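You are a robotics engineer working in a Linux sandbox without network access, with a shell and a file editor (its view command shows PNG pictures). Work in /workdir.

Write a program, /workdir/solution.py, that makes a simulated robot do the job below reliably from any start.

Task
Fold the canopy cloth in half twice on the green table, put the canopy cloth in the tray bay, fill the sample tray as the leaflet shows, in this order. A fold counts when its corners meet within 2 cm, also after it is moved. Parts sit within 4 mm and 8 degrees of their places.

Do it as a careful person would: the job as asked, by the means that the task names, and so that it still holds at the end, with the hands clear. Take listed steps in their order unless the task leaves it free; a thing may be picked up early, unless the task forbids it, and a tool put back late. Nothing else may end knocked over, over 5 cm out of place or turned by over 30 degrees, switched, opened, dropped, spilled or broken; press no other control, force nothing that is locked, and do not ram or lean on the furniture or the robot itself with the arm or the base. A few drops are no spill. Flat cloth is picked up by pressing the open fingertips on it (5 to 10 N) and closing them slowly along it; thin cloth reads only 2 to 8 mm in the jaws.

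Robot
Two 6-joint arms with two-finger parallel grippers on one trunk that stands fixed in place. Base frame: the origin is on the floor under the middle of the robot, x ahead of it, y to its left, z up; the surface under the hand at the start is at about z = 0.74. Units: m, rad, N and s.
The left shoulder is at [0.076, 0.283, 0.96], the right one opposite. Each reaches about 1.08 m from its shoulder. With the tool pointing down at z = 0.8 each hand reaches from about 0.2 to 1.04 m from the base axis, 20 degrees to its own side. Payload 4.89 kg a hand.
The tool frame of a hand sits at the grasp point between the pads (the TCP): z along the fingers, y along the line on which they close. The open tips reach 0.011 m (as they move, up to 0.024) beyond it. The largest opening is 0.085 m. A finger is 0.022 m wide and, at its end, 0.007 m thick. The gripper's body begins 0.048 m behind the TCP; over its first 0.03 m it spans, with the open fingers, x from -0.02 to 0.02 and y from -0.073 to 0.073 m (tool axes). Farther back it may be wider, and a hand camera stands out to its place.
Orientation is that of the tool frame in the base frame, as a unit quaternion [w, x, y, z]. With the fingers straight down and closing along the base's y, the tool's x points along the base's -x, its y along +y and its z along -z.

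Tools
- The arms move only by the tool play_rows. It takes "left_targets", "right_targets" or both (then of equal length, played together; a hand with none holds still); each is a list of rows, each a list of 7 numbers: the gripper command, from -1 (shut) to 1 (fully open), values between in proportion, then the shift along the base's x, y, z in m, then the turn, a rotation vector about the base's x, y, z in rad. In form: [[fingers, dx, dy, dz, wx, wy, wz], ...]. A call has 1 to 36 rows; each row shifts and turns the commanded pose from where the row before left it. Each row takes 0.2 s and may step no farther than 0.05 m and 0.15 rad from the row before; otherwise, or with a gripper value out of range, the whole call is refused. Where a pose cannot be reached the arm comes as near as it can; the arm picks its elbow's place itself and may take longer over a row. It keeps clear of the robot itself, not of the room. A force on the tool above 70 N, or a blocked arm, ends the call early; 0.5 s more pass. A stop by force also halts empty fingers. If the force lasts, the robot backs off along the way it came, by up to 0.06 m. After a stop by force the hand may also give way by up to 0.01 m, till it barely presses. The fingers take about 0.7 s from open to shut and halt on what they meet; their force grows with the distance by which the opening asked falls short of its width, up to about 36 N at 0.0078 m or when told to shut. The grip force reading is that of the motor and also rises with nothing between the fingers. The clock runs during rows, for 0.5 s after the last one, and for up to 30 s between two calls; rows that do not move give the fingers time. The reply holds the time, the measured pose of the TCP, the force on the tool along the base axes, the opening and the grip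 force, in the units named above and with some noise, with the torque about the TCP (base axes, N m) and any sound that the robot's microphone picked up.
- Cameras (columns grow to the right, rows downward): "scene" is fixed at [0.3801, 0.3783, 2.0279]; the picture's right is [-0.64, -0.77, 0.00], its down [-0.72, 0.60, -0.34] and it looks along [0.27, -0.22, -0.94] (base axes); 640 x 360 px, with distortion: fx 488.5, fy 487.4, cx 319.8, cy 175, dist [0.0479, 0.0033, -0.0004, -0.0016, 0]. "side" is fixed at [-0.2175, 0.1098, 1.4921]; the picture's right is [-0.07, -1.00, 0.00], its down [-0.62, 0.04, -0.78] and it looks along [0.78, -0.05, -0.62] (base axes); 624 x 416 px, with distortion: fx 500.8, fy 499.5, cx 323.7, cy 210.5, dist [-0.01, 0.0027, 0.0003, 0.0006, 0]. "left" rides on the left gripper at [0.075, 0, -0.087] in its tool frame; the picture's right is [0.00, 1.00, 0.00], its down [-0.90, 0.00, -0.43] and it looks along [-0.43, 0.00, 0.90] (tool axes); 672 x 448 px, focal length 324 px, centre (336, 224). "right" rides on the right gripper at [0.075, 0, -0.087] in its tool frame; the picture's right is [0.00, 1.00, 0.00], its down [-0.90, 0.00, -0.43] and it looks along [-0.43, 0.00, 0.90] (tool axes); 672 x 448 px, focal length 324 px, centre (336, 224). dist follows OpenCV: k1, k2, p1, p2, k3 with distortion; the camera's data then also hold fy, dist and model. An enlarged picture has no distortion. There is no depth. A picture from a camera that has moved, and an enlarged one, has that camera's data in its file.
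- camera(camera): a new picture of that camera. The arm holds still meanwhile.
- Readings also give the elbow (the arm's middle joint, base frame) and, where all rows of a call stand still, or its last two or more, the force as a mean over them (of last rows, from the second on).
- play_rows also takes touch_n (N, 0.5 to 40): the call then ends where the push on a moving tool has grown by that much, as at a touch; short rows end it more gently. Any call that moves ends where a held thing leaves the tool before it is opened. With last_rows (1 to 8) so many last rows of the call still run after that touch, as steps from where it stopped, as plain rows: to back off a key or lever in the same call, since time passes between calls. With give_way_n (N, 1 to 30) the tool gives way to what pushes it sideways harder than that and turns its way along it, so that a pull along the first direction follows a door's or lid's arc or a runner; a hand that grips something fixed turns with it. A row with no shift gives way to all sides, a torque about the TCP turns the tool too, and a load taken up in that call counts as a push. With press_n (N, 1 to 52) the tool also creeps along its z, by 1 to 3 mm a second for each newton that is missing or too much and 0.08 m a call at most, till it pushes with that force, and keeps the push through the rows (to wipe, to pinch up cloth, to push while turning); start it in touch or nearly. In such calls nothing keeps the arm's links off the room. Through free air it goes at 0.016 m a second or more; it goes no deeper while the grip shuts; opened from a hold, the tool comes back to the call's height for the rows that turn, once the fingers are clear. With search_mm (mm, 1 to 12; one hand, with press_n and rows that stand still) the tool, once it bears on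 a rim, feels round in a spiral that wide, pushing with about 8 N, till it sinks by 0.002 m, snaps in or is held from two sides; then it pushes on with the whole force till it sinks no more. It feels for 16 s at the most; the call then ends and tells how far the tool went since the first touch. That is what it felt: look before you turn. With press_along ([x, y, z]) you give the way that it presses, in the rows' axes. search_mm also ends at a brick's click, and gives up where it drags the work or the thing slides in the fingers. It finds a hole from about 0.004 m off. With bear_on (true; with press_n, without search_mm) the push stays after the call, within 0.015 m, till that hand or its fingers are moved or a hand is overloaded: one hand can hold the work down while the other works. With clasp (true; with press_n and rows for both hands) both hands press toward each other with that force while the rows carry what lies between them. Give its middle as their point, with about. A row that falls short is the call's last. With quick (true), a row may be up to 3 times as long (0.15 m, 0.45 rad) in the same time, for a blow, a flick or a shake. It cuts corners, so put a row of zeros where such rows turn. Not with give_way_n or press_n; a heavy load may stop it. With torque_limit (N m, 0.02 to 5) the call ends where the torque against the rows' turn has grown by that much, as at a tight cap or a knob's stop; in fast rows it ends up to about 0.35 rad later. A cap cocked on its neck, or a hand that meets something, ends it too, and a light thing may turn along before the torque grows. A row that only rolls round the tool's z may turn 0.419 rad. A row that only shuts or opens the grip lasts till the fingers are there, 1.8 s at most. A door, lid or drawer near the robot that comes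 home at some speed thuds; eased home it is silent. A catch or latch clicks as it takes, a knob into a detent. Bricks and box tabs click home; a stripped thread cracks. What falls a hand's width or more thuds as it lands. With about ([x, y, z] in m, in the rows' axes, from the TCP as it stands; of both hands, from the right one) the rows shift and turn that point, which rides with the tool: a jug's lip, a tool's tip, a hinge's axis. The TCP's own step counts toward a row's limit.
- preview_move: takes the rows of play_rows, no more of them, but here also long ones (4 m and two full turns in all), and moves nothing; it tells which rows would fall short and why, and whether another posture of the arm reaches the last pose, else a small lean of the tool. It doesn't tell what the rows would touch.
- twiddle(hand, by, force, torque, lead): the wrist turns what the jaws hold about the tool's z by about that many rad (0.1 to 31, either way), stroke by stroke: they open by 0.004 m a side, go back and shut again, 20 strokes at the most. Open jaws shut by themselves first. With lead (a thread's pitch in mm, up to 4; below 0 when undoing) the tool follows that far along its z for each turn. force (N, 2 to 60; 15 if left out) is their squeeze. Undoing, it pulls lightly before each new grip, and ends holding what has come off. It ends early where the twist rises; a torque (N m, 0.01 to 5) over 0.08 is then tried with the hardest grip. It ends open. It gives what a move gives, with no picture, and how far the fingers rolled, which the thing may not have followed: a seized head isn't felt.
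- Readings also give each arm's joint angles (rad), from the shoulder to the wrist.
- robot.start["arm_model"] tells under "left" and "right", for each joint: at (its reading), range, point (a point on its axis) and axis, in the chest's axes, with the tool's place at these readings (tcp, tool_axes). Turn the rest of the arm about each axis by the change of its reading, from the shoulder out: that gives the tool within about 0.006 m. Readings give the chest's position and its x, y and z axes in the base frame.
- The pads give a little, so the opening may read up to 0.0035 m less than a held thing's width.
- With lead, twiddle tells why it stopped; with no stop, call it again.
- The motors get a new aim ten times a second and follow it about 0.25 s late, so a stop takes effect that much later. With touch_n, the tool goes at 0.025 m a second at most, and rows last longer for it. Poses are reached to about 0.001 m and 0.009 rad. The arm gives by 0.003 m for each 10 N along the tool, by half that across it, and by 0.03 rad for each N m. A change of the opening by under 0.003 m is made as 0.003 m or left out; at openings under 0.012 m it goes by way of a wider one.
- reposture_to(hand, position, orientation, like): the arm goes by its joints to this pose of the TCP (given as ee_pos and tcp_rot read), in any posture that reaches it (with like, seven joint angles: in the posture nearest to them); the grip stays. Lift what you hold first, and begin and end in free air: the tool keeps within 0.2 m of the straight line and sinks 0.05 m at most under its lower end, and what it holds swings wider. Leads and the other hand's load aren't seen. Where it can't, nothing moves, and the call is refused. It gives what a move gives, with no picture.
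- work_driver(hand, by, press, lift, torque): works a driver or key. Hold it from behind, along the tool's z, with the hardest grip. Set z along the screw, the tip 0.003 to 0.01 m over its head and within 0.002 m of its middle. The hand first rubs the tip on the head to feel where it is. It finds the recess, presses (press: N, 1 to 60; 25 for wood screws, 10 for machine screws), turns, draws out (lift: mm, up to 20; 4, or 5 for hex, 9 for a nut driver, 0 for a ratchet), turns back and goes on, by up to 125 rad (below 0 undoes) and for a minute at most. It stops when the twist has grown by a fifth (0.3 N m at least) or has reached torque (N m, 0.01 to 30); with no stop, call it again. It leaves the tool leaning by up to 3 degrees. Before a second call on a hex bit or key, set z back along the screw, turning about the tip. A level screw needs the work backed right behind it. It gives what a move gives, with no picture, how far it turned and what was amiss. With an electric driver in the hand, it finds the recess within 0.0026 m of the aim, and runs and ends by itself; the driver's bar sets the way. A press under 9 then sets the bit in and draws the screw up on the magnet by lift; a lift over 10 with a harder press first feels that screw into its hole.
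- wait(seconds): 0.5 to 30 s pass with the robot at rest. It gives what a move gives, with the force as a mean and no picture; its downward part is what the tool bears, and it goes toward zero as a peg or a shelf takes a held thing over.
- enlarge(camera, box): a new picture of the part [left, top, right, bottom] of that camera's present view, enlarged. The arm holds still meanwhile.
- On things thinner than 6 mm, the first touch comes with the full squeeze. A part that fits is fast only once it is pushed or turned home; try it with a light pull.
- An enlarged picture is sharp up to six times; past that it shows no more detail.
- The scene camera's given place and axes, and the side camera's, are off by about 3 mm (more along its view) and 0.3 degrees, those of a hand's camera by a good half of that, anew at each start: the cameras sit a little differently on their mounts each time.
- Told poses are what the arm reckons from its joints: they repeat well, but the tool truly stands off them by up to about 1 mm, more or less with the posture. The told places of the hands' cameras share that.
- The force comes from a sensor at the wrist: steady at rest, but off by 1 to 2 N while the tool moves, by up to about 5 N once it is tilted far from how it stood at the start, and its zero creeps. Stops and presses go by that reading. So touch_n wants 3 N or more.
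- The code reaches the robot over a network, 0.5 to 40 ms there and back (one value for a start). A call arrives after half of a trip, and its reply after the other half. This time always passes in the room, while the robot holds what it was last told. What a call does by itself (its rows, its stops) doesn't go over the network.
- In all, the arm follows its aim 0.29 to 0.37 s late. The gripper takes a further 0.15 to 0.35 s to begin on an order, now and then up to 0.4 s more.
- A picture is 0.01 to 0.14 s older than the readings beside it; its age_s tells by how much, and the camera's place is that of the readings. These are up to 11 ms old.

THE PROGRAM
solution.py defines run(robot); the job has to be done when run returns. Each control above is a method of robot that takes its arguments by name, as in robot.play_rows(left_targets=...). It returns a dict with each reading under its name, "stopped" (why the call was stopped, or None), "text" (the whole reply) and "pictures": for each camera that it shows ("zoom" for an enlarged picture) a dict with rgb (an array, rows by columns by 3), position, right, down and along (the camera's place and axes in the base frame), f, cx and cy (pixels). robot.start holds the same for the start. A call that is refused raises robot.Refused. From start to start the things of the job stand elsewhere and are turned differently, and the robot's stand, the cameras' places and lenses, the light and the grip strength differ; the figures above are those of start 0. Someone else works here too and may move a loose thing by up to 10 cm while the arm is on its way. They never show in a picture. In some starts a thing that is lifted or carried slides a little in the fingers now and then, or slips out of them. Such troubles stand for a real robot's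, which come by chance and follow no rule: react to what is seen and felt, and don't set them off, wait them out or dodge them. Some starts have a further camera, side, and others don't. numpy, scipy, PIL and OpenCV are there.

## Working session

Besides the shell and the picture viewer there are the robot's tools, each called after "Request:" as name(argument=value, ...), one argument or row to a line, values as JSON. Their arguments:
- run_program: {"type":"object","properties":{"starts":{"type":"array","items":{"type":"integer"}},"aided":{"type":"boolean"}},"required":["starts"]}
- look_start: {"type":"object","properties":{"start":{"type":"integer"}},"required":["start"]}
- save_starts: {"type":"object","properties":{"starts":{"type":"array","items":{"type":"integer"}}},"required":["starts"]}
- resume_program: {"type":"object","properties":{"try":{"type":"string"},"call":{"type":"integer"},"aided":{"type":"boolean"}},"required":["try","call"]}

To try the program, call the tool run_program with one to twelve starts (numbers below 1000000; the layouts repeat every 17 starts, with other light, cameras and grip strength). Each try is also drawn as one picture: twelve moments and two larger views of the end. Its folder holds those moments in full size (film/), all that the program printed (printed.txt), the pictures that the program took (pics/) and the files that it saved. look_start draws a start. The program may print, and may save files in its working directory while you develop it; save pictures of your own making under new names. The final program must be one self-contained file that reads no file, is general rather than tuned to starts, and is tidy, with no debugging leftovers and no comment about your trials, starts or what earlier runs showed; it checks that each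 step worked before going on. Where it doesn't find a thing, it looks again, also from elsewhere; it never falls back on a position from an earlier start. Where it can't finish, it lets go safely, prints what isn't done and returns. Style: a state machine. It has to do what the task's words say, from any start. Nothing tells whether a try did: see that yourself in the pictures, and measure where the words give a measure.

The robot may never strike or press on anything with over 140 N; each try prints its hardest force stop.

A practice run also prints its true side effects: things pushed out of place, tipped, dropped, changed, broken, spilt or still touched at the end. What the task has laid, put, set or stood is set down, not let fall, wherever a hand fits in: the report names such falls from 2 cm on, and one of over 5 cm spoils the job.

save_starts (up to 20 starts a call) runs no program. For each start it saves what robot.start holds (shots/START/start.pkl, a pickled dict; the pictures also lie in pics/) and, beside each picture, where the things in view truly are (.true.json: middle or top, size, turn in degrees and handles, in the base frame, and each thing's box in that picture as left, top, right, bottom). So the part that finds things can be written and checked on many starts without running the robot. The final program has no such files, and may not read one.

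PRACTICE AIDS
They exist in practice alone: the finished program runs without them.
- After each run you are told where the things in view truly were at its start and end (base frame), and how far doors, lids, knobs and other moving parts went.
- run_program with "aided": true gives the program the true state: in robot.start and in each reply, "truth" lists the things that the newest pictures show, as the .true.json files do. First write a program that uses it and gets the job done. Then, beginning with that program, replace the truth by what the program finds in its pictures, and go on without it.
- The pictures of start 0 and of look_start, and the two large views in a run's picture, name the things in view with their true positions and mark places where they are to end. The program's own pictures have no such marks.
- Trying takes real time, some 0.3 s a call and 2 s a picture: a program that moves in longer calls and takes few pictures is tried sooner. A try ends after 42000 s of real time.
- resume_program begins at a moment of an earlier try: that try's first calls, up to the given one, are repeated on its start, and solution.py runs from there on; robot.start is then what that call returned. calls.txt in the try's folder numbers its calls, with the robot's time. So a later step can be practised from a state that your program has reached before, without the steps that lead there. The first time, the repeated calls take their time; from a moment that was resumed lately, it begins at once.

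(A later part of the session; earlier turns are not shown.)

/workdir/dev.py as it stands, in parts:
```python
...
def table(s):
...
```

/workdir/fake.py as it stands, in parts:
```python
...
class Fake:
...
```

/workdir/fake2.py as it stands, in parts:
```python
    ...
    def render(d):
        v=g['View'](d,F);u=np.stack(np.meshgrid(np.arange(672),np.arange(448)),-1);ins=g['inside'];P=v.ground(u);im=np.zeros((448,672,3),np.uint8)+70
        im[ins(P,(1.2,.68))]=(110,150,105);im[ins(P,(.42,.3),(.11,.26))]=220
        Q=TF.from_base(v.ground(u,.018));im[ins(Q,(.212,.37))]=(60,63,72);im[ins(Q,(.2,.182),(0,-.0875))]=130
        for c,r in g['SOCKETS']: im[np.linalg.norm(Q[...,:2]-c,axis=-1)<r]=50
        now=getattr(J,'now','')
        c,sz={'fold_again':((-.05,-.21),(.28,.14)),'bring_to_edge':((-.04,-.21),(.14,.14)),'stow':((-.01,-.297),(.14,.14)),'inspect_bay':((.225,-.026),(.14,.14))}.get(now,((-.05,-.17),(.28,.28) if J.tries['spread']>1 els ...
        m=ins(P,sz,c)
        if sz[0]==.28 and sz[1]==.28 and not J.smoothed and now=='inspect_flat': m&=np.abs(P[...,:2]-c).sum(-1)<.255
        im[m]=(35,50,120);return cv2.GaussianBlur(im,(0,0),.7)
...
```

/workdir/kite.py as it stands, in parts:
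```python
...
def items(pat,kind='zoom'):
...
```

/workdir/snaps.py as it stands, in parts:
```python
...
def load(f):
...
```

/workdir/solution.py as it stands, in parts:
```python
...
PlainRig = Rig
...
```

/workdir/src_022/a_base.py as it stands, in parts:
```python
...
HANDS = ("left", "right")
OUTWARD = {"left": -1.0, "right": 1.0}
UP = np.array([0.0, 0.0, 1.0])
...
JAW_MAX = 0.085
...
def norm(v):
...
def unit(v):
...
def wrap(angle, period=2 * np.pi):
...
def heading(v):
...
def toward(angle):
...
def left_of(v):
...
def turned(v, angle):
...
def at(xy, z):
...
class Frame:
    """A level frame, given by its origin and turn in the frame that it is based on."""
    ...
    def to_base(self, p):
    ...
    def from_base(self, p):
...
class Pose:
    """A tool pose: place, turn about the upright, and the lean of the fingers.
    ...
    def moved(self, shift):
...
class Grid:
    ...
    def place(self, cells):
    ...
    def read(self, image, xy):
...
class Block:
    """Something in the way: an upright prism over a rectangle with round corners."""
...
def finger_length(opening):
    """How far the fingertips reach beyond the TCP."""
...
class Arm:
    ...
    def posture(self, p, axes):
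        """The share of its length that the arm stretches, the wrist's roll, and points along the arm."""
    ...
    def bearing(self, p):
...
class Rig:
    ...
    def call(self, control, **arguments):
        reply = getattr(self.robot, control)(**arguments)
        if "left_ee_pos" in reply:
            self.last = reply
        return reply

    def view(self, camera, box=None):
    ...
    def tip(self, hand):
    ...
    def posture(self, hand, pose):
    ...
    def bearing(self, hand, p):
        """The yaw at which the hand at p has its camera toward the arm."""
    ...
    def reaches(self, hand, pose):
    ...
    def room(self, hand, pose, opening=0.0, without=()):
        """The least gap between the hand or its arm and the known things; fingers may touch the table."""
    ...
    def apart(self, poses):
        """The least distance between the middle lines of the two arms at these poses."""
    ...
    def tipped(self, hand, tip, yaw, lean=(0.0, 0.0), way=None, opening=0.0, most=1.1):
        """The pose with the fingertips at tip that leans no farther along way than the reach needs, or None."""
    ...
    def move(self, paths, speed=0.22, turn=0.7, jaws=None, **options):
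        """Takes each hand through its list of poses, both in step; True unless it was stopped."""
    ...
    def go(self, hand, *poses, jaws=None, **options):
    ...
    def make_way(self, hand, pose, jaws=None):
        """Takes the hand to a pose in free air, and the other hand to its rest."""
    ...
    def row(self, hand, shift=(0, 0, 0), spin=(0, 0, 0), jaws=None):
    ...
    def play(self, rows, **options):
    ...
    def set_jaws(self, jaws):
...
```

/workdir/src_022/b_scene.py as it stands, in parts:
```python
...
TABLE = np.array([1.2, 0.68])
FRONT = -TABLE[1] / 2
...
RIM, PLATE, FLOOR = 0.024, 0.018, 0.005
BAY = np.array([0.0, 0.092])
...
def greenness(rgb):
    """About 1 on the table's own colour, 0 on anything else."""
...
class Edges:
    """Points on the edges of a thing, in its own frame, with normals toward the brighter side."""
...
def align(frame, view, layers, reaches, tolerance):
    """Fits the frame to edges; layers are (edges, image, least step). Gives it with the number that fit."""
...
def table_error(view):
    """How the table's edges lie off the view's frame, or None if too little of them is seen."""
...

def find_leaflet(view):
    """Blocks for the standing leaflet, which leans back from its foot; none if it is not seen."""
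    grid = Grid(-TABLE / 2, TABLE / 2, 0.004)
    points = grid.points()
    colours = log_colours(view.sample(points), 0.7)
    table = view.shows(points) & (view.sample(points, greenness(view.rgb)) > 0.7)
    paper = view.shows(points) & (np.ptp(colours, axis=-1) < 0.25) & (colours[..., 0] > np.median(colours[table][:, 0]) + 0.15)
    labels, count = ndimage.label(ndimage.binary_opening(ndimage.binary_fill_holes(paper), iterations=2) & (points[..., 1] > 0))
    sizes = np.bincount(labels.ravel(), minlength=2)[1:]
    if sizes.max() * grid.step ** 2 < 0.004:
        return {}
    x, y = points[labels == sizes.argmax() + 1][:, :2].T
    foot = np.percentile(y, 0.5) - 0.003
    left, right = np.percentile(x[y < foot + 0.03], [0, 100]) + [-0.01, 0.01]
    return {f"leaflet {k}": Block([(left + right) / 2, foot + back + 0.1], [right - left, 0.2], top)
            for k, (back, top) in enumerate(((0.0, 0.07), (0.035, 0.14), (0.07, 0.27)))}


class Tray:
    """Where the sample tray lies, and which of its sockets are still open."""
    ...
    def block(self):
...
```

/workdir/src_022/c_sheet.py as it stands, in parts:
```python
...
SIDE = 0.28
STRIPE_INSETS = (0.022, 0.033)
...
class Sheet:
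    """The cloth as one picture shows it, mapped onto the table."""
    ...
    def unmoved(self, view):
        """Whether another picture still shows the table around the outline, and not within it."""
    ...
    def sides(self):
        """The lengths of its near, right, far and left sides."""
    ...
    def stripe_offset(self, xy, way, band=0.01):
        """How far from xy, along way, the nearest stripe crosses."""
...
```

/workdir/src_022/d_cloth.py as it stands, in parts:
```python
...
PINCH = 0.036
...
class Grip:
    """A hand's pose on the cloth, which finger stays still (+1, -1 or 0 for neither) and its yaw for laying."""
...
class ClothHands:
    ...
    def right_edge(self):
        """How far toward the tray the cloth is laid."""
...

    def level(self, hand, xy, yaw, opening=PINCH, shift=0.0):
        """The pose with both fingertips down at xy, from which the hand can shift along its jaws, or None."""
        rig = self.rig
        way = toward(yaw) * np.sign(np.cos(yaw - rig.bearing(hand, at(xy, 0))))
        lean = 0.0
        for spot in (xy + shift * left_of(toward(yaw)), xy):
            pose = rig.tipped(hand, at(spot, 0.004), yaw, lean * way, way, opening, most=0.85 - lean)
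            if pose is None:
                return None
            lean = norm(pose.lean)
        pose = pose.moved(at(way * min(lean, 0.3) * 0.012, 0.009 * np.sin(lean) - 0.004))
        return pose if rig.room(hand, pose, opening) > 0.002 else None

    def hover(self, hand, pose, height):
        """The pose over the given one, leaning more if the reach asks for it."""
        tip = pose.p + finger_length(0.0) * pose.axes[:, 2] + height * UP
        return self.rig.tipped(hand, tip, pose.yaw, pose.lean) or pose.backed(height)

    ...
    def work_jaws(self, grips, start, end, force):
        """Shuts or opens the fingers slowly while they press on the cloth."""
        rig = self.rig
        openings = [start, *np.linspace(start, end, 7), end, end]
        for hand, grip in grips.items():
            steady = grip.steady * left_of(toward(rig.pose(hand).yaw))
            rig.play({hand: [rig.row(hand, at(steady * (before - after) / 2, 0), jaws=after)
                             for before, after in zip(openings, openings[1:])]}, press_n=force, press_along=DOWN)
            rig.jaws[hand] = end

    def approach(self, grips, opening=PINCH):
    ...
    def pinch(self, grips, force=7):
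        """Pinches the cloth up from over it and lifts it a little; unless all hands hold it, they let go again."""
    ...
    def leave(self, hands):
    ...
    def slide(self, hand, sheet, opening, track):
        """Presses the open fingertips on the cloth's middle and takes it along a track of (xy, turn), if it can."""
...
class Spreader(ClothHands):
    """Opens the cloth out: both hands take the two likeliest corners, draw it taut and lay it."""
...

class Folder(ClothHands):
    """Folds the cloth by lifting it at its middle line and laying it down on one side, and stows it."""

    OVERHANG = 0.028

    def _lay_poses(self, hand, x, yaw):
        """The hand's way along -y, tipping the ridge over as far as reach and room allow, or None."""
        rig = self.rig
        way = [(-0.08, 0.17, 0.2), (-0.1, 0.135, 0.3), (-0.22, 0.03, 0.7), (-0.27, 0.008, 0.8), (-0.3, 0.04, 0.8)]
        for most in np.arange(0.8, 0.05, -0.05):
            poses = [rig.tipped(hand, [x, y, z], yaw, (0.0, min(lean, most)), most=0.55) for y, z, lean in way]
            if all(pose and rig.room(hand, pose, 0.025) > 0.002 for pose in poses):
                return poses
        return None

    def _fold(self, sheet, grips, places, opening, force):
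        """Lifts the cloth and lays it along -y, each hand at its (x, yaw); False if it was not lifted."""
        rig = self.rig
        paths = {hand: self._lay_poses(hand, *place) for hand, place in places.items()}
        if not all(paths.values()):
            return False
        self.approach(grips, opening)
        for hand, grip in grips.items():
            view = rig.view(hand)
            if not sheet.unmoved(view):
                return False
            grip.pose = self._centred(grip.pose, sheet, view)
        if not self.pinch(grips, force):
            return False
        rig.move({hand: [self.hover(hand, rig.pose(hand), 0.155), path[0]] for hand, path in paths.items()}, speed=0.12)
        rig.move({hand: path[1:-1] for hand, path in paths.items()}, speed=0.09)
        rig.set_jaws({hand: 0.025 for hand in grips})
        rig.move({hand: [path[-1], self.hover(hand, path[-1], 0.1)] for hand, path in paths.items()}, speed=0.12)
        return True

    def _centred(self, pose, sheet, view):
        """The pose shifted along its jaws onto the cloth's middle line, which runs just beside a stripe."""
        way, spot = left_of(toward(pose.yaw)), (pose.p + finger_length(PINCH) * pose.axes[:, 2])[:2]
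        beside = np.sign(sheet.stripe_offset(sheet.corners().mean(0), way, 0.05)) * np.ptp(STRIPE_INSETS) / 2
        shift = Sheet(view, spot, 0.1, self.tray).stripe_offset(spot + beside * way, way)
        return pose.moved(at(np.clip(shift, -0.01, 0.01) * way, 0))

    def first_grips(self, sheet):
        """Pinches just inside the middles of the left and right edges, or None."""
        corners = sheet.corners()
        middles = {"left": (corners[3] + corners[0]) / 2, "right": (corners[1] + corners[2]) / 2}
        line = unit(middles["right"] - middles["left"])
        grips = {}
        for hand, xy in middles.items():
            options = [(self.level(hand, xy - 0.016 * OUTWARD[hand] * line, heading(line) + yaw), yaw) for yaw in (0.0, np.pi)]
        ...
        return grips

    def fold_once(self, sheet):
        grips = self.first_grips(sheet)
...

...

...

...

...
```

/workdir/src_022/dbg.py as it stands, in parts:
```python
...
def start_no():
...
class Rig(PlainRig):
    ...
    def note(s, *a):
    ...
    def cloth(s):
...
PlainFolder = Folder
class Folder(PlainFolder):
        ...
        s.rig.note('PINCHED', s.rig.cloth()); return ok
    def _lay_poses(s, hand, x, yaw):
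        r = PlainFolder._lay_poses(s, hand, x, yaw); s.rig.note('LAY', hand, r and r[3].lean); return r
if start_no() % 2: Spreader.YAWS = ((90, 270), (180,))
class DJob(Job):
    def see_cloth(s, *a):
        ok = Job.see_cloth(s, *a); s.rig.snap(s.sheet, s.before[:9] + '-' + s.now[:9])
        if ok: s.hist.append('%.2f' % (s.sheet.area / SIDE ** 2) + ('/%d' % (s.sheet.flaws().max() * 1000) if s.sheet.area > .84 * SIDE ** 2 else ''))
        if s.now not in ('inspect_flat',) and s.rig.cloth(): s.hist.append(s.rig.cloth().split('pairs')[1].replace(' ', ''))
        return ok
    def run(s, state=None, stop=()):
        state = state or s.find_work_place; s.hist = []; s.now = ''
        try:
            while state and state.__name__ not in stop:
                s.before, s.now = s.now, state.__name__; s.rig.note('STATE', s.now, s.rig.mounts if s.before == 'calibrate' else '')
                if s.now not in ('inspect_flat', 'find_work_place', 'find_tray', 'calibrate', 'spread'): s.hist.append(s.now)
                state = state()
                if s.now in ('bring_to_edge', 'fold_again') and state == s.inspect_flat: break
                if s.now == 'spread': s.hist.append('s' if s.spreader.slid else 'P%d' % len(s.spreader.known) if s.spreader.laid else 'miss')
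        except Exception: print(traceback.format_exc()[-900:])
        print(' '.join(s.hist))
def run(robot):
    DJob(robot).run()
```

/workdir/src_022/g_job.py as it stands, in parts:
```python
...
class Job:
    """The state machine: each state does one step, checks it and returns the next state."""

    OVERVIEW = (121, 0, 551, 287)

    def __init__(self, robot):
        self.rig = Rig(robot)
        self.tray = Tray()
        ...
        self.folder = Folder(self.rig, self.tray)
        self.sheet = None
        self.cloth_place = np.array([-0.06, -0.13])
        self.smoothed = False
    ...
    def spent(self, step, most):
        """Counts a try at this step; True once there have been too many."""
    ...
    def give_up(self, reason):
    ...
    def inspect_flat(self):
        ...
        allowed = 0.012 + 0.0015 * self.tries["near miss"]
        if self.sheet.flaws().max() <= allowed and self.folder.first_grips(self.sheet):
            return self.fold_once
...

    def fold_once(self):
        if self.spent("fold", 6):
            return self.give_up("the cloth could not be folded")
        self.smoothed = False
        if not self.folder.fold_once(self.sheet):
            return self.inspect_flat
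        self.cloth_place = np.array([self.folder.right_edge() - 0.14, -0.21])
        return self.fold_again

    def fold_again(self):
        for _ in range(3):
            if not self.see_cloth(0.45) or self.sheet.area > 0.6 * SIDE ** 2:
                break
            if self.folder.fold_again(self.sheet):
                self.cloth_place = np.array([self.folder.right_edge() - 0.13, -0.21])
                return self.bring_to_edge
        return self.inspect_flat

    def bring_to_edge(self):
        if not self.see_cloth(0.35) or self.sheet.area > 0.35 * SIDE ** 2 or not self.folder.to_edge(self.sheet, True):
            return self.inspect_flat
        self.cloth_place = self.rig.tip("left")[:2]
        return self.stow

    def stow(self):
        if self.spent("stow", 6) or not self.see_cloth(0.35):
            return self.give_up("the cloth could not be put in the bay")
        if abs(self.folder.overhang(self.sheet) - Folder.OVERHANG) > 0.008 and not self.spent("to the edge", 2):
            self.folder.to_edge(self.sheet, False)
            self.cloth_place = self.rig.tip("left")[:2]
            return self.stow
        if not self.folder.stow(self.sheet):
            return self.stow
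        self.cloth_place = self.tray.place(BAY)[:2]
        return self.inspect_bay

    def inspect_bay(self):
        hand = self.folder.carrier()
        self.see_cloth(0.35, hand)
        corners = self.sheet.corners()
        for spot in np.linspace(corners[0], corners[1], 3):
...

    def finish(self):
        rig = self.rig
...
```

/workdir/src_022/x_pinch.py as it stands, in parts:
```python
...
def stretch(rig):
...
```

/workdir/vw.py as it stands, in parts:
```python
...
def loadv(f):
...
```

```bash
cd /workdir; sed -n 1,94p src/b_scene.py; cat > t9.py <<'E'
from vw import *
for run in sorted(glob.glob('runs/022_*')):
    out=[]
    for s in sorted(glob.glob(run+'/snap_*fold_agai-*'))+sorted(glob.glob(run+'/snap_*bring_to_-*')):
        n=s.split('snap_')[1][:3];v,T,P=loadv(run+'/view_%s_left.pkl'%n)
        t=T['green table'];true=Frame(t['top'],np.radians(t['yaw'])-pickle.load(open(run+'/view_%s_left.pkl'%n,'rb'))[2])
        true.yaw=wrap(true.yaw,np.pi);true=Frame(true.origin,true.yaw)
        e=table_error(v)
        out.append((round(true.to_base([0,FRONT,0])[1]*1000,1),e and round(e.to_base([0,FRONT,0])[1]*1000,1)))
    print(run,out,t['size'])
E
python3 t9.py
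```

```text
# ---------------------------------------------------------------- seeing the table and the tray

TABLE_HEIGHT = 0.74
TABLE = np.array([1.2, 0.68])
FRONT = -TABLE[1] / 2
TRAY = np.array([0.212, 0.37])
RIM, PLATE, FLOOR = 0.024, 0.018, 0.005
BAY = np.array([0.0, 0.092])
BAY_SIZE = np.array([0.2, 0.174])
SOCKETS = [(np.array([x, y]), width / 2)
           for y, widths in ((-0.023, (0.041, 0.041)), (-0.083, (0.031, 0.0364)), (-0.143, (0.02, 0.025)))
           for x, width in zip((-0.075, -0.025, 0.025, 0.075), widths + widths[::-1])]


def log_colours(rgb, blur=0.0):
    rgb = rgb.astype(np.float32)
    return np.log((cv2.GaussianBlur(rgb, (0, 0), blur) if blur else rgb) + 4)


def greenness(rgb):
    """About 1 on the table's own colour, 0 on anything else."""
    red, green, blue = log_colours(rgb, 0.7).transpose(2, 0, 1)
    excess = green - np.maximum(red, blue)
    level = np.median(excess[excess > 0.1]) if (excess > 0.1).any() else 1.0
    return np.clip(excess / level, 0, 1).astype(np.float32)


def brightness(rgb):
    return np.sqrt(rgb.astype(np.float32).mean(-1) / 255)


def inside(points, size, centre=(0.0, 0.0)):
    return (np.abs(np.asarray(points)[..., :2] - centre) <= np.asarray(size) / 2).all(-1)


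def locate(grid, layers, reach, yaws):
    """Where, and how turned, stencils fit best on maps; layers are (map, stencil). Gives (score, xy, yaw)."""
    reach = round(reach / grid.step) * grid.step
    points = Grid([-reach] * 2, [reach] * 2, grid.step).points()[..., :2]
    best = (-np.inf, None, 0.0)
    for yaw in yaws:
        score = 0
        for image, stencil in layers:
            weights = stencil(turned(points, -yaw)).astype(np.float32)
            score = score + cv2.filter2D(image.astype(np.float32), -1, weights / np.abs(weights).sum(),
                                         borderType=cv2.BORDER_CONSTANT)
        _, top, _, cell = cv2.minMaxLoc(score)
        if top > best[0]:
            best = (top, grid.place(cell), yaw)
    return best


class Edges:
    """Points on the edges of a thing, in its own frame, with normals toward the brighter side."""

    def __init__(self, points, normals):
        self.points, self.normals = np.array(points), np.array(normals)

    @staticmethod
    def line(start, end, z, count):
        """A straight edge that is brighter on its left."""
        normal = at(left_of(unit(np.subtract(end, start))), 0)
        return Edges(np.linspace(at(start, z), at(end, z), count), [normal] * count)

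    @staticmethod
    def ring(centre, radius, z, count=24):
        normals = np.array([at(toward(angle), 0) for angle in np.arange(count) * 2 * np.pi / count])
        return Edges(at(centre, z) + radius * normals, normals)

    @staticmethod
    def joined(pieces):
        return Edges(np.vstack([e.points for e in pieces]), np.vstack([e.normals for e in pieces]))

    def find(self, view, image, frame, reach, least):
        """The edges that the picture shows within reach of where the frame has them, with their pixels."""
        steps = np.linspace(-reach, reach, 41)
        probes = frame.to_base(self.points[:, None] + steps[:, None] * self.normals[:, None])
        pixel_step = np.median(np.linalg.norm(np.diff(view.pixel(probes), axis=1), axis=-1))
        blur = max(1.0, 1.0 / pixel_step)
        slope = ndimage.gaussian_filter1d(view.sample(probes, image), blur, axis=1, order=1, mode="nearest")
        rows, peak = np.arange(len(slope)), slope[:, 1:-1].argmax(1) + 1
        before, top, after = (slope[rows, peak + k] for k in (-1, 0, 1))
        good = view.shows(probes).all(1) & (top * blur * 2.5 > least) & (top > np.maximum(before, after))
        shift = np.clip((after - before) / np.maximum(2 * (2 * top - before - after), 1e-9), -1, 1)
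        spots = self.points + (steps[peak] + shift * (steps[1] - steps[0]))[:, None] * self.normals
        return Edges(self.points[good], self.normals[good]), view.pixel(frame.to_base(spots[good]))

    def misfit(self, view, pixels, frame):
        heights = frame.origin[2] + self.points[:, 2:]
        return ((frame.from_base(view.ground(pixels, heights)) - self.points) * self.normals).sum(1)


runs/022_start0 [(np.float64(-343.6), None), (np.float64(-343.6), np.float64(-343.8))] [1.18, 0.66]
runs/022_start1 [(np.float64(-337.9), None), (np.float64(-337.9), None)] [1.18, 0.66]
runs/022_start10 [(np.float64(-335.8), None), (np.float64(-335.8), None)] [1.18, 0.66]
runs/022_start14 [(np.float64(-337.9), None), (np.float64(-337.9), None)] [1.18, 0.66]
runs/022_start16 [(np.float64(-343.5), None), (np.float64(-343.5), None)] [1.18, 0.66]
runs/022_start2 [(np.float64(-335.9), None), (np.float64(-335.9), None)] [1.18, 0.66]
runs/022_start3 [(np.float64(-337.8), None), (np.float64(-337.8), None)] [1.18, 0.66]
runs/022_start4 [(np.float64(-336.0), None), (np.float64(-336.0), None)] [1.18, 0.66]
runs/022_start5 [] [1.18, 0.66]
runs/022_start6 [(np.float64(-343.9), None), (np.float64(-343.9), None)] [1.18, 0.66]
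runs/022_start7 [(np.float64(-332.2), None), (np.float64(-332.2), None)] [1.18, 0.66]
runs/022_start8 [(np.float64(-349.1), None), (np.float64(-349.1), None)] [1.18, 0.66]
```

```bash
cd /workdir; python3 - <<'E'
import re
p='src/d_cloth.py';s=open(p).read()
old=s[s.index('    def level(self'):s.index('    def hover(self')]
new='''    def level(self, hand, xy, yaw, opening=PINCH, shift=0.0, splay=0.0):
        """The pose with both fingertips down at xy, from which the hand can shift along its jaws, or None."""
        rig = self.rig
        way = toward(yaw) * np.sign(np.cos(yaw - rig.bearing(hand, at(xy, 0))))
        lean = splay * toward(yaw)
        for spot in (xy + shift * left_of(toward(yaw)), xy):
            pose = rig.tipped(hand, at(spot, 0.004), yaw, lean, way, opening, most=0.85 - norm(lean))
            if pose is None:
                return None
            lean = pose.lean
        pose = pose.moved(at(unit(lean) * min(norm(lean), 0.3) * 0.012, 0.009 * np.sin(norm(lean)) - 0.004))
        return pose if rig.room(hand, pose, opening) > 0.002 else None

'''
s=s.replace(old,new)
s=s.replace("openings = [start, *np.linspace(start, end, 7), end, end]","openings = [start, *np.linspace(start, end, 1 + round(abs(end - start) / 0.0065)), end, end]")
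s=s[:s.index('class Folder')]+'''class Folder(ClothHands):
    """Folds the cloth in half by lifting it at its middle line with both hands and laying it down on one side."""

    INSET = 0.016
    SPLAY = 0.24
    YAWS = {"left": 0.0, "right": np.pi}

    def grips(self, sheet, opening):
        """Pinches just inside the middles of the left and right edges, or None."""
        corners = sheet.corners()
        middles = {"left": (corners[3] + corners[0]) / 2, "right": (corners[1] + corners[2]) / 2}
        line = middles["right"] - middles["left"]
        splay = self.SPLAY * (norm(line) < 0.2)
        poses = {hand: self.level(hand, xy - self.INSET * OUTWARD[hand] * unit(line), heading(line) + self.YAWS[hand],
                                  opening, splay=splay) for hand, xy in middles.items()}
        if abs(heading(line)) > 0.4 or not all(poses.values()):
            return None
        return {hand: Grip(pose) for hand, pose in poses.items()}

    def fold(self, sheet, opening, force):
        """False if the cloth was not lifted."""
        rig, grips = self.rig, self.grips(sheet, opening)
        width = sheet.sides()[[0, 2]].mean()
        right = self.right_edge() - self.INSET
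        xs = {"left": right - width + 2 * self.INSET + 0.003, "right": right}
        paths = {hand: self._lay_poses(hand, x, self.SPLAY * (width < 0.2)) for hand, x in xs.items()}
        if not grips or not all(paths.values()):
            return False
        self.approach(grips, opening)
        for hand, grip in grips.items():
            view = rig.view(hand)
            if not sheet.unmoved(view):
                return False
            grip.pose = self._centred(grip.pose, sheet, view)
        if not self.pinch(grips, force):
            return False
        rig.move({hand: [self.hover(hand, rig.pose(hand), 0.155), path[0]] for hand, path in paths.items()}, speed=0.12)
        rig.move({hand: path[1:-1] for hand, path in paths.items()}, speed=0.09)
        rig.set_jaws({hand: 0.025 for hand in grips})
        rig.move({hand: [path[-1], self.hover(hand, path[-1], 0.1)] for hand, path in paths.items()}, speed=0.12)
        return True

    def _lay_poses(self, hand, x, splay):
        """The hand's way along -y, tipping the ridge over as far as reach and room allow, or None."""
        rig, yaw = self.rig, self.YAWS[hand]
        way = [(-0.08, 0.17, 0.2), (-0.1, 0.135, 0.3), (-0.22, 0.03, 0.7), (-0.27, 0.008, 0.8), (-0.305, 0.04, 0.8)]
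        for most in np.arange(0.8, 0.05, -0.05):
            poses = [rig.tipped(hand, [x, y, z], yaw, splay * toward(yaw) + [0.0, min(lean, most)], most=0.55)
                     for y, z, lean in way]
            if all(pose and rig.room(hand, pose, 0.025) > 0.002 for pose in poses):
                return poses
        return None

    def _centred(self, pose, sheet, view):
        """The pose shifted along its jaws onto the cloth's middle line, which runs just beside a stripe."""
        way, spot = left_of(toward(pose.yaw)), (pose.p + finger_length(PINCH) * pose.axes[:, 2])[:2]
        beside = np.sign(sheet.stripe_offset(sheet.corners().mean(0), way, 0.05)) * np.ptp(STRIPE_INSETS) / 2
        shift = Sheet(view, spot, 0.1, self.tray).stripe_offset(spot + beside * way, way)
        return pose.moved(at(np.clip(shift, -0.01, 0.01) * way, 0))

    def swing(self, sheet, turn, goal):
        """Slides the folded cloth to where it has room, turns it there till it is square to the table, and on to goal."""
        corners = sheet.corners()
        turn -= heading(corners[1] + corners[2] - corners[0] - corners[3])
        off = sheet.middle - corners.mean(0)
        reach = np.linalg.norm(corners - sheet.middle, axis=1).max()
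        pivot = np.array([min(goal[0], self.right_edge() + 0.02 - reach), max(goal[1], FRONT + reach)])
        track = [(pivot, share * turn) for share in np.linspace(0, 1, 5)] if abs(turn) > 0.4 else []
        return self.slide("left", sheet, 0.075, track + [(goal + turned(off, turn), turn)])


class Stower(ClothHands):
    """Takes the folded cloth by the edge that stands out over the table's front and lays it in the bay."""

    OVERHANG = 0.026
    GAP = 0.004
    TO_CORNER = 0.025

    def hand(self):
        """The hand that reaches the bay with the least stretch."""
        return min(HANDS, key=lambda hand: self.rig.posture(hand, Pose(self.tray.place(BAY, 0.1), 0.0, (0.0, 0.5)))[0])

    @staticmethod
    def _scoop(tip, yaw, lean, opening):
        """The pose with the jaws one over the other and the lower fingertip at tip."""
        pose = Pose(tip, yaw, (0.0, lean))
        lower = pose.axes[:, 1] * -np.sign(pose.axes[2, 1])
        return pose.moved(-finger_length(opening) * pose.axes[:, 2] - opening / 2 * lower)

    def _lay_poses(self, hand, yaw, x, near, length):
        """The way on which the hanging packet is laid with its held end at near, as flat as there is room for."""
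        rig, turn = self.rig, self.tray.frame.yaw
        for last in np.arange(1.0, 0.45, -0.05):
            way = [(0.115, length + 0.07, 0.5), (0.11, length + 0.005, 0.5), (0.04, 0.055, (0.5 + last) / 2), (0.0, 0.02, last),
                   (-0.025, 0.04, last), (-0.035, 0.12, 0.3)]
            poses = [rig.tipped(hand, self.tray.place([x, near + y], z), yaw + turn, turned([0.0, lean], turn))
                     for y, z, lean in way]
            if all(poses) and min(rig.room(hand, pose, 0.018, ["tray"]) for pose in poses) > 0.008:
                return poses
        return None

    def stow(self, sheet, front, depth, corner_side):
        """False if the packet was not lifted."""
        rig, hand = self.rig, self.hand()
        aside = corner_side * self.TO_CORNER
        x, y = sheet.corners()[:, 0].mean() + aside, front - self.GAP
        held = self.OVERHANG - self.GAP
        for yaw in (np.pi, 0.0):
            under = [self._scoop([x, y - back, z], yaw, lean, JAW_MAX)
                     for back, z, lean in ((0.07, 0.1, 0.8), (0.09, 0.0, 1.3), (0.06, -0.05, 1.75), (0.0, -0.05, 1.75),
                                           (0.0, -0.001, 1.6))]
            lift = [rig.tipped(hand, [x, y + on, z], yaw, (0.0, lean)) for on, z, lean in ((0.015, 0.05, 1.2), (0.08, 0.19, 0.5))]
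            lay = self._lay_poses(hand, yaw, BAY[0] + aside, BAY[1] - depth / 2 + held + 0.005, depth - held)
            if lay and all(lift) and all(rig.reaches(hand, pose) for pose in under):
                break
        else:
            return False
        rig.make_way(hand, under[0], JAW_MAX)
        rig.go(hand, *under[1:3])
        rig.go(hand, under[3], speed=0.08)
        rig.go(hand, under[4], touch_n=8)
        openings = np.linspace(JAW_MAX, 0.0, 9)
        steps = [self._scoop([x, y, -0.001], yaw, 1.6, opening).p for opening in openings]
        rig.play({hand: [rig.row(hand, b - a, jaws=opening) for a, b, opening in zip(steps, steps[1:], openings[1:])]
                  + [rig.row(hand, jaws=0.0)] * 2})
        rig.jaws[hand] = 0.0
        if rig.width(hand) < 0.001:
            rig.set_jaws({hand: JAW_MAX})
            rig.go(hand, *under[1::-1])
            return False
        if rig.go(hand, *lift, lay[0], speed=0.12) and rig.go(hand, *lay[1:4], speed=0.06):
            rig.set_jaws({hand: 0.018})
            rig.go(hand, *lay[4:], speed=0.12)
        else:
            self.leave([hand])
        return True

    def pat(self, spot):
        """Presses the packet in the bay flat at one place."""
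        rig, hand = self.rig, self.hand()
        pose = rig.tipped(hand, at(spot, FLOOR + 0.004), self.tray.frame.yaw + np.pi / 2)
        rig.go(hand, self.hover(hand, pose, 0.06), pose.moved(0.02 * UP), jaws=0.0)
        rig.go(hand, pose.moved(-0.004 * UP), touch_n=5)
        rig.go(hand, self.hover(hand, pose, 0.06))
'''
open(p,'w').write(s)

p='src/b_scene.py';s=open(p).read()
s=s.replace('''def find_leaflet(view):''','''def front_edge(view, x):
    """The y of the table's front edge at x, as a view from over the table shows it, or None."""
    edges = Edges.line((x - 0.2, FRONT), (x + 0.2, FRONT), 0.0, 60)
    frame, count = align(Frame([0, 0, 0], 0), view, [(edges, greenness(view.rgb), 0.3)], (0.018, 0.006), 0.0015)
    return float(frame.to_base([x, FRONT, 0.0])[1]) if count >= 15 else None


def find_leaflet(view):''')
open(p,'w').write(s)

p='src/g_job.py';s=open(p).read()
s=s.replace("        self.sheet = None\n","        self.stower = Stower(self.rig, self.tray)\n        self.sheet = None\n")
s=s.replace("self.folder.first_grips(self.sheet)","self.folder.grips(self.sheet, PINCH)")
old=s[s.index('    def fold_once(self'):s.index('    def finish(self')]
new='''    def fold_once(self):
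        if self.spent("fold", 6):
            return self.give_up("the cloth could not be folded")
        self.smoothed = False
        if not self.folder.fold(self.sheet, PINCH, 7):
            return self.inspect_flat
        self.cloth_place = np.array([self.folder.right_edge() - 0.14, -0.21])
        return self.turn_strip

    def turn_strip(self):
        if not self.see_cloth(0.45) or self.sheet.area > 0.6 * SIDE ** 2:
            return self.inspect_flat
        self.cloth_place = np.array([self.folder.right_edge() - 0.072, -0.18])
        self.folder.swing(self.sheet, -self.OPEN_SIDE * np.pi / 2, self.cloth_place)
        return self.fold_again

    def fold_again(self):
        for _ in range(3):
            if not self.see_cloth(0.5) or self.sheet.area > 0.6 * SIDE ** 2:
                break
            if not self.folder.grips(self.sheet, self.DEEP):
                self.folder.swing(self.sheet, 0.0, np.array([self.folder.right_edge() - 0.072, -0.18]))
            elif self.folder.fold(self.sheet, self.DEEP, 9):
                self.cloth_place = np.array([self.folder.right_edge() - 0.07, -0.22])
                return self.turn_packet
        return self.inspect_flat

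    def turn_packet(self):
        if not self.see_cloth(0.35) or self.sheet.area > 0.35 * SIDE ** 2:
            return self.inspect_flat
        self.cloth_place = np.array([self.folder.right_edge() - 0.09, -0.24])
        self.folder.swing(self.sheet, np.pi, self.cloth_place)
        return self.stow

    def stow(self):
        rig = self.rig
        self.cloth_place[1] = -0.255
        self.see_cloth(0.35)
        x = self.sheet.middle[0]
        front, depth = front_edge(rig.view("left"), x), self.sheet.sides()[[1, 3]].mean()
        self.folder.swing(self.sheet, 0.0, np.array([x, front - Stower.OVERHANG + depth / 2]))
        self.cloth_place = np.array([x, -0.28])
        self.see_cloth(0.35)
        if not self.stower.stow(self.sheet, front, depth, -self.OPEN_SIDE):
            return self.give_up("the cloth could not be put in the bay")
        self.cloth_place = self.tray.place(BAY)[:2]
        return self.inspect_bay

    def inspect_bay(self):
        hand = self.stower.hand()
        self.see_cloth(0.35, hand)
        corners = self.sheet.corners()
        for spot in np.linspace(corners[0], corners[1], 3):
            self.stower.pat(spot + 0.016 * np.sign(np.round(corners.mean(0) - spot, 1)))
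        self.see_cloth(0.35, hand)
        return self.finish

'''
s=s.replace(old,new).replace("    OVERVIEW = (121, 0, 551, 287)\n","    OVERVIEW = (121, 0, 551, 287)\n    OPEN_SIDE = 1\n    DEEP = 0.06\n")
open(p,'w').write(s)

p='src/dbg.py';s=open(p).read()
old=s[s.index("    def _lay_poses(s, hand, x, yaw):"):s.index("class DJob")]
new='''    def _lay_poses(s, hand, x, yaw):
        r = PlainFolder._lay_poses(s, hand, x, yaw); s.rig.note('LAY', hand, r and r[3].lean); return r
PlainStower = Stower
class Stower(PlainStower):
    def stow(s, sheet, front, *a):
        rig = s.rig; play = rig.play; rig.note('FRONT', front, a)
        def spy(rows, **k):
            ok = play(rows, **k); rig.view(s.hand()); rig.note('   ', rig.cloth()); return ok
        rig.play = spy
        try: return PlainStower.stow(s, sheet, front, *a)
        finally: del rig.play
Spreader.YAWS = ((90, 270), (180,))
def run_no():
    try: return int(os.getcwd().split('/')[-1][:3])
    except ValueError: return 0
def resumed(robot):
    J = DJob(robot); rig = J.rig
    rig.call('camera', camera='scene'); t = rig.T['green table']; yaw = np.radians(t['yaw'])
    rig.frame = Frame(t['top'], wrap(yaw + np.pi * (np.array(t['top'][:2]) @ left_of(toward(yaw)) < 0)))
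    t = rig.T['sample tray']; J.tray.frame = Frame(at(rig.frame.from_base(t['centre']), 0), wrap(np.radians(t['yaw']) - rig.frame.yaw, np.pi))
    rig.blocks.update({'table': Block((0, 0), TABLE, 0.0), 'parts': Block((0.475, 0.0), (0.26, 0.66), 0.08), 'tray': J.tray.block()})
    rig.blocks.update({f"leaflet {k}": Block([0.2, 0.09 + back + 0.1], [0.5, 0.2], top) for k, (back, top) in enumerate(((0.0, 0.07), (0.035, 0.14), (0.07, 0.27)))})
    J.cloth_place = rig.corners().mean(0)[:2] - [0, 0.05]
    return J
'''
s=s.replace(old,new)
s=s.replace("if s.now in ('bring_to_edge', 'fold_again') and state == s.inspect_flat: break","if s.now in ('turn_strip', 'turn_packet', 'fold_again') and state == s.inspect_flat: break")
open(p,'w').write(s)
E
cat > src/x_res.py <<'E'
def run(robot):
    J = resumed(robot); J.run(J.turn_strip)
E
sed -i "s/c,sz={'fold_again':((-.05,-.21),(.28,.14)),'bring_to_edge':((-.04,-.21),(.14,.14)),'stow':((-.01,-.297),(.14,.14))/c,sz={'turn_strip':((-.05,-.21),(.28,.14)),'fold_again':((.017,-.18),(.14,.28)),'turn_packet':((.02,-.22),(.14,.14)),'stow':((0,-.24),(.14,.14))/" fake2.py
python3 - <<'E'
s=open('/workdir/fake2.py').read()
s=s.replace("        return r\n    fk.play_rows","        if J.rig.frame.yaw:\n            a=J.rig.apart({h:J.rig.pose(h) for h in ('left','right')})\n            if a<.19: print('   apart',J.now,round(a,3),J.rig.tip('left').round(2))\n        return r\n    fk.play_rows")
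open('/workdir/fake2.py','w').write(s)
E
./build.sh a_base.py b_scene.py c_sheet.py d_cloth.py g_job.py dbg.py; python3 fake2.py 0 5 2 6; grep -E 'LAY|FRONT' tmp/notes.txt
```

```text
start 0
   apart spread 0.181 [-0.12 -0.05  0.14]
   apart spread 0.179 [-0.12 -0.05  0.01]
   apart spread 0.179 [-0.12 -0.05  0.01]
   apart spread 0.179 [-0.12 -0.05  0.01]
   apart spread 0.166 [-0.1  -0.05  0.01]
   apart spread 0.156 [-0.1  -0.05  0.01]
   apart spread 0.156 [-0.1  -0.05  0.03]
   apart spread 0.167 [-0.1  -0.05  0.17]
   apart spread 0.142 [-0.06 -0.26  0.32]
   apart fold_again 0.154 [-0.03 -0.18  0.14]
   apart fold_again 0.164 [-0.03 -0.19  0.02]
   apart fold_again 0.163 [-0.03 -0.19  0.01]
   apart fold_again 0.164 [-0.03 -0.19  0.01]
   apart fold_again 0.164 [-0.03 -0.19  0.  ]
   apart fold_again 0.164 [-0.03 -0.19  0.  ]
   apart fold_again 0.164 [-0.03 -0.19  0.02]
   apart fold_again 0.161 [-0.03 -0.08  0.17]
   apart fold_again 0.129 [-0.03 -0.27  0.01]
   apart fold_again 0.129 [-0.03 -0.27  0.01]
   apart fold_again 0.131 [-0.03 -0.31  0.14]
Not done: the cloth could not be put in the bay
0.66 P2 0.66 s 0.99/3 fold_once turn_strip 0.49 fold_again 0.50 turn_packet 0.25 stow 0.25 0.25 finish
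188 s 107 calls {'leaflet 0': [-0.11, 0.1], 'tray': [0.12, -0.31]}
start 5
   apart fold_again 0.189 [-0.03 -0.18  0.14]
   unreachable fold_again right [ 0.073 -0.173  0.036] (0.9813573984861397, 0.1194984193928326)
   apart fold_again 0.179 [-0.03 -0.19  0.02]
   apart fold_again 0.177 [-0.03 -0.19  0.01]
   unreachable fold_again right [ 0.073 -0.173  0.027] (0.9813190799352757, 0.1194984193928326)
   apart fold_again 0.179 [-0.03 -0.19  0.01]
   apart fold_again 0.179 [-0.03 -0.19  0.  ]
   unreachable fold_again right [ 0.073 -0.173  0.027] (0.9813190799352757, 0.1194984193928326)
   apart fold_again 0.179 [-0.03 -0.19  0.  ]
   unreachable fold_again right [ 0.073 -0.173  0.047] (0.9815770884739404, 0.1194984193928326)
   apart fold_again 0.179 [-0.03 -0.19  0.02]
   apart fold_again 0.18 [-0.03 -0.31  0.14]
Not done: the cloth could not be put in the bay
0.66 P2 0.66 s 0.99/2 fold_once turn_strip 0.49 fold_again 0.49 turn_packet 0.25 stow 0.25 0.25 finish
189 s 107 calls {'leaflet 0': [-0.11, 0.1], 'tray': [0.12, -0.31]}
start 2
   apart spread 0.151 [-0.12 -0.05  0.14]
   apart spread 0.151 [-0.12 -0.05  0.01]
   apart spread 0.15 [-0.12 -0.05  0.01]
   apart spread 0.151 [-0.12 -0.05  0.01]
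   apart spread 0.135 [-0.11 -0.05  0.  ]
   apart spread 0.117 [-0.11 -0.05  0.  ]
   apart spread 0.117 [-0.11 -0.05  0.02]
   apart spread 0.128 [-0.11 -0.05  0.16]
   apart spread 0.13 [-0.11 -0.26  0.32]
0.66 P2 0.66 s 0.99/2 fold_once turn_strip 0.50 fold_again 0.49 turn_packet 0.25 stow 0.25 0.25 inspect_bay 0.25 0.25 finish
238 s 140 calls {'leaflet 0': [-0.11, 0.11], 'tray': [0.12, -0.3]}
start 6
   apart spread 0.162 [-0.12 -0.05  0.14]
   apart spread 0.157 [-0.12 -0.05  0.01]
   apart spread 0.157 [-0.12 -0.05  0.01]
   apart spread 0.157 [-0.12 -0.05  0.01]
   apart spread 0.141 [-0.1  -0.05  0.  ]
   apart spread 0.125 [-0.1  -0.05  0.  ]
   apart spread 0.125 [-0.1  -0.05  0.02]
   apart spread 0.132 [-0.1  -0.05  0.16]
   apart spread 0.13 [-0.11 -0.26  0.32]
0.66 P2 0.66 s 0.99/2 fold_once turn_strip 0.49 fold_again 0.49 turn_packet 0.25 stow 0.25 0.25 inspect_bay 0.25 0.25 finish
238 s 140 calls {'leaflet 0': [-0.11, 0.1], 'tray': [0.12, -0.31]}
51 90 LAY left [0.  0.8]
51 90 LAY right [0.  0.8]
75 134 LAY left [0.24 0.8 ]
75 134 LAY right [-0.24  0.8 ]
106 190 FRONT -0.3443302437588264 (np.float32(0.13900001), -1)
```

```bash
cd /workdir; cat > t10.py <<'E'
from fake import *
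g={};exec(compile(open('/workdir/solution.py').read(),'solution.py','exec'),g);globals().update({k:v for k,v in g.items() if k[0]!='_'})
os.chdir('/workdir/tmp')
for n,hand in ((0,'left'),(5,'left'),(2,'right'),(2,'left'),(6,'left'),(4,'left')):
    rig=PlainRig(Fake(n,None));rig.frame=Frame(*table(n))
    for x in (-0.025,0.1):
      for yaw in (np.pi,0):
        print(n,hand,x,round(yaw),[ (l,)+tuple(np.round(rig.posture(hand,Stower._scoop([x,-.344,-.05],yaw,l,.085))[:2],2).tolist()) for l in (0.8,1.35,1.6,1.75)])
E
python3 t10.py
```

```text
0 left -0.025 3 [(0.8, 0.53, 0.46), (1.35, 0.56, 0.66), (1.6, 0.72, 1.79), (1.75, 0.78, 2.52)]
0 left -0.025 0 [(0.8, 0.53, -2.68), (1.35, 0.56, -2.48), (1.6, 0.72, -1.36), (1.75, 0.78, -0.62)]
0 left 0.1 3 [(0.8, 0.42, 0.59), (1.35, 0.46, 0.81), (1.6, 0.61, 1.73), (1.75, 0.66, 2.36)]
0 left 0.1 0 [(0.8, 0.42, -2.55), (1.35, 0.46, -2.33), (1.6, 0.61, -1.41), (1.75, 0.66, -0.78)]
5 left -0.025 3 [(0.8, 0.55, 0.31), (1.35, 0.55, 0.25), (1.6, 0.79, 2.48), (1.75, 0.81, 3.04)]
5 left -0.025 0 [(0.8, 0.55, -2.83), (1.35, 0.55, -2.89), (1.6, 0.79, -0.66), (1.75, 0.81, -0.1)]
5 left 0.1 3 [(0.8, 0.42, 0.4), (1.35, 0.43, 0.33), (1.6, 0.66, 2.34), (1.75, 0.68, 3.01)]
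5 left 0.1 0 [(0.8, 0.42, -2.74), (1.35, 0.43, -2.81), (1.6, 0.66, -0.8), (1.75, 0.68, -0.13)]
2 right -0.025 3 [(0.8, 0.73, 0.98), (1.35, 0.78, 1.32), (1.6, 0.85, 1.61), (1.75, 0.9, 1.79)]
2 right -0.025 0 [(0.8, 0.73, -2.16), (1.35, 0.78, -1.82), (1.6, 0.85, -1.54), (1.75, 0.9, -1.35)]
2 right 0.1 3 [(0.8, 0.61, 1.12), (1.35, 0.67, 1.39), (1.6, 0.74, 1.6), (1.75, 0.78, 1.73)]
2 right 0.1 0 [(0.8, 0.61, -2.02), (1.35, 0.67, -1.76), (1.6, 0.74, -1.54), (1.75, 0.78, -1.41)]
2 left -0.025 3 [(0.8, 0.5, 1.82), (1.35, 0.56, 1.67), (1.6, 0.62, 1.56), (1.75, 0.66, 1.48)]
2 left -0.025 0 [(0.8, 0.5, -1.32), (1.35, 0.56, -1.47), (1.6, 0.62, -1.58), (1.75, 0.66, -1.66)]
2 left 0.1 3 [(0.8, 0.6, 2.0), (1.35, 0.65, 1.74), (1.6, 0.72, 1.55), (1.75, 0.76, 1.42)]
2 left 0.1 0 [(0.8, 0.6, -1.14), (1.35, 0.65, -1.4), (1.6, 0.72, -1.6), (1.75, 0.76, -1.72)]
6 left -0.025 3 [(0.8, 0.54, 1.9), (1.35, 0.59, 1.7), (1.6, 0.66, 1.55), (1.75, 0.7, 1.46)]
6 left -0.025 0 [(0.8, 0.54, -1.24), (1.35, 0.59, -1.44), (1.6, 0.66, -1.59), (1.75, 0.7, -1.68)]
6 left 0.1 3 [(0.8, 0.64, 2.06), (1.35, 0.7, 1.77), (1.6, 0.76, 1.54), (1.75, 0.81, 1.4)]
6 left 0.1 0 [(0.8, 0.64, -1.08), (1.35, 0.7, -1.37), (1.6, 0.76, -1.6), (1.75, 0.81, -1.74)]
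4 left -0.025 3 [(0.8, 0.47, 1.74), (1.35, 0.52, 1.64), (1.6, 0.59, 1.56), (1.75, 0.63, 1.51)]
4 left -0.025 0 [(0.8, 0.47, -1.4), (1.35, 0.52, -1.5), (1.6, 0.59, -1.58), (1.75, 0.63, -1.63)]
4 left 0.1 3 [(0.8, 0.55, 1.93), (1.35, 0.61, 1.72), (1.6, 0.68, 1.55), (1.75, 0.72, 1.45)]
4 left 0.1 0 [(0.8, 0.55, -1.21), (1.35, 0.61, -1.43), (1.6, 0.68, -1.59), (1.75, 0.72, -1.7)]
```

```bash
cd /workdir; python3 - <<'E'
p='src/d_cloth.py';s=open(p).read()
old=s[s.index("    def stow(self, sheet, front"):s.index("        rig.play({hand: [rig.row(hand, b - a, jaws=opening)")]
new='''    def stow(self, sheet, front, depth, corner_side):
        """False if the packet was not lifted."""
        rig, hand = self.rig, self.hand()
        aside = corner_side * self.TO_CORNER
        x, y = sheet.corners()[:, 0].mean() + aside, front - self.GAP
        held = self.OVERHANG - self.GAP
        for yaw in (np.pi, 0.0):
            under = [self._scoop([x, y - back, z], yaw, lean, JAW_MAX)
                     for back, z, lean in ((0.07, 0.1, 0.8), (0.09, 0.0, 1.2), (0.06, -0.04, 1.35), (0.0, -0.04, 1.35),
                                           (0.0, -0.022, 1.35), (0.007, -0.003, 1.35), (0.0, -0.003, 1.35))]
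            lift = [rig.tipped(hand, [x, y + on, z], yaw, (0.0, lean)) for on, z, lean in ((0.015, 0.05, 1.2), (0.08, 0.19, 0.5))]
            lay = self._lay_poses(hand, yaw, BAY[0] + aside, BAY[1] - depth / 2 + held + 0.005, depth - held)
            if lay and all(lift) and all(rig.reaches(hand, pose) for pose in under):
                break
        else:
            return False
        rig.make_way(hand, under[0], JAW_MAX)
        rig.go(hand, *under[1:3])
        rig.go(hand, under[3], speed=0.08)
        rig.go(hand, *under[4:], speed=0.03)
        openings = np.linspace(JAW_MAX, 0.0, 9)
        steps = [self._scoop([x, y, -0.001], yaw, 1.35, opening).p for opening in openings]
'''
s=s.replace(old,new).replace("OVERHANG = 0.026\n    GAP = 0.004","OVERHANG = 0.022\n    GAP = 0.003")
open(p,'w').write(s)
E
./build.sh a_base.py b_scene.py c_sheet.py d_cloth.py g_job.py dbg.py; cat > t10.py <<'E'
from fake import *
g={};exec(compile(open('/workdir/solution.py').read(),'solution.py','exec'),g);globals().update({k:v for k,v in g.items() if k[0]!='_'})
os.chdir('/workdir/tmp')
for n,hand in ((0,'left'),(5,'left'),(2,'right')):
    rig=PlainRig(Fake(n,None));rig.frame=Frame(*table(n));T=Tray();T.frame=Frame([.225,-.118,0],0)
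    rig.blocks.update({'table': Block((0, 0), TABLE, 0.0), 'parts': Block((0.475, 0.0), (0.26, 0.66), 0.08)})
    rig.blocks.update({f"leaflet {k}": Block([0.2, 0.09 + back + 0.1], [0.5, 0.2], top) for k, (back, top) in enumerate(((0.0, 0.07), (0.035, 0.14), (0.07, 0.27)))})
    for yaw in (np.pi,0):
      for last in (0.9,0.7,0.5):
        way = [(0.115, .19, 0.5), (0.11, .125, 0.5), (0.04, 0.055, (0.5 + last) / 2), (0.0, 0.02, last),(-0.025, 0.04, last), (-0.035, 0.12, 0.3)]
        P=[rig.tipped(hand,T.place([-.025,.046+y],z),yaw,(0,l)) for y,z,l in way]
        print(n,hand,round(yaw),last,[p and (round(rig.room(hand,p,.018,['tray'])*1000),round(rig.room(hand,p,.018,['tray','table'])*1000)) for p in P])
E
python3 t10.py; python3 fake2.py 0 5 2 | grep -v apart
```

```text
0 left 3 0.9 [(90, 90), (71, 71), (64, 65), (17, 23), (35, 35), (139, 139)]
0 left 3 0.7 [(90, 90), (71, 71), (70, 79), (29, 39), (49, 54), (139, 139)]
0 left 3 0.5 [(90, 90), (71, 71), (76, 84), (41, 63), (61, 73), (139, 139)]
0 left 0 0.9 [(90, 90), (71, 71), (64, 65), (17, 23), (35, 35), (139, 139)]
0 left 0 0.7 [(90, 90), (71, 71), (70, 85), (29, 39), (49, 54), (139, 139)]
0 left 0 0.5 [(90, 90), (71, 71), (76, 105), (41, 74), (61, 90), (139, 139)]
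5 left 3 0.9 [(90, 90), (71, 71), (61, 61), (11, 11), (24, 24), (139, 139)]
5 left 3 0.7 [(90, 90), (71, 71), (70, 79), (29, 33), (49, 49), (139, 139)]
5 left 3 0.5 [(90, 90), (71, 71), (76, 84), (41, 63), (61, 73), (139, 139)]
5 left 0 0.9 [(90, 90), (71, 71), (61, 61), (11, 11), (24, 24), (139, 139)]
5 left 0 0.7 [(90, 90), (71, 71), (70, 82), (29, 33), (49, 49), (139, 139)]
5 left 0 0.5 [(90, 90), (71, 71), (76, 103), (41, 71), (61, 88), (139, 139)]
2 right 3 0.9 [(90, 90), (71, 71), (45, 45), (-42, -42), (-22, -22), (139, 139)]
2 right 3 0.7 [(90, 90), (71, 71), (69, 69), (10, 10), (30, 30), (139, 139)]
2 right 3 0.5 [(90, 90), (71, 71), (76, 84), (41, 57), (61, 73), (139, 139)]
2 right 0 0.9 [(90, 90), (71, 71), (45, 45), (-42, -42), (-22, -22), (139, 139)]
2 right 0 0.7 [(90, 90), (71, 71), (69, 69), (10, 10), (30, 30), (139, 139)]
2 right 0 0.5 [(90, 90), (71, 71), (76, 91), (41, 57), (61, 77), (139, 139)]
start 0
0.66 P2 0.66 s 0.99/3 fold_once turn_strip 0.49 fold_again 0.50 turn_packet 0.25 stow 0.25 0.25 inspect_bay 0.25 0.25 finish
230 s 138 calls {'leaflet 0': [-0.11, 0.1], 'tray': [0.12, -0.31]}
start 5
   unreachable fold_again right [ 0.073 -0.173  0.036] (0.9813573984861397, 0.1194984193928326)
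   unreachable fold_again right [ 0.073 -0.173  0.027] (0.9813190799352757, 0.1194984193928326)
   unreachable fold_again right [ 0.073 -0.173  0.027] (0.9813190799352757, 0.1194984193928326)
   unreachable fold_again right [ 0.073 -0.173  0.047] (0.9815770884739404, 0.1194984193928326)
0.66 P2 0.66 s 0.99/2 fold_once turn_strip 0.49 fold_again 0.49 turn_packet 0.25 stow 0.25 0.25 inspect_bay 0.25 0.25 finish
231 s 138 calls {'leaflet 0': [-0.11, 0.1], 'tray': [0.12, -0.31]}
start 2
0.66 P2 0.66 s 0.99/2 fold_once turn_strip 0.50 fold_again 0.49 turn_packet 0.25 stow 0.25 0.25 inspect_bay 0.25 0.25 finish
238 s 140 calls {'leaflet 0': [-0.11, 0.11], 'tray': [0.12, -0.3]}
```

```bash
cd /workdir; cat > src/x_res.py <<'E'
def run(robot):
    Job.OPEN_SIDE = 1 if start_no() == 7 else -1
    J = resumed(robot); J.run(J.turn_strip)
E
./build.sh a_base.py b_scene.py c_sheet.py d_cloth.py g_job.py dbg.py x_res.py
```

```text
(no output)
```

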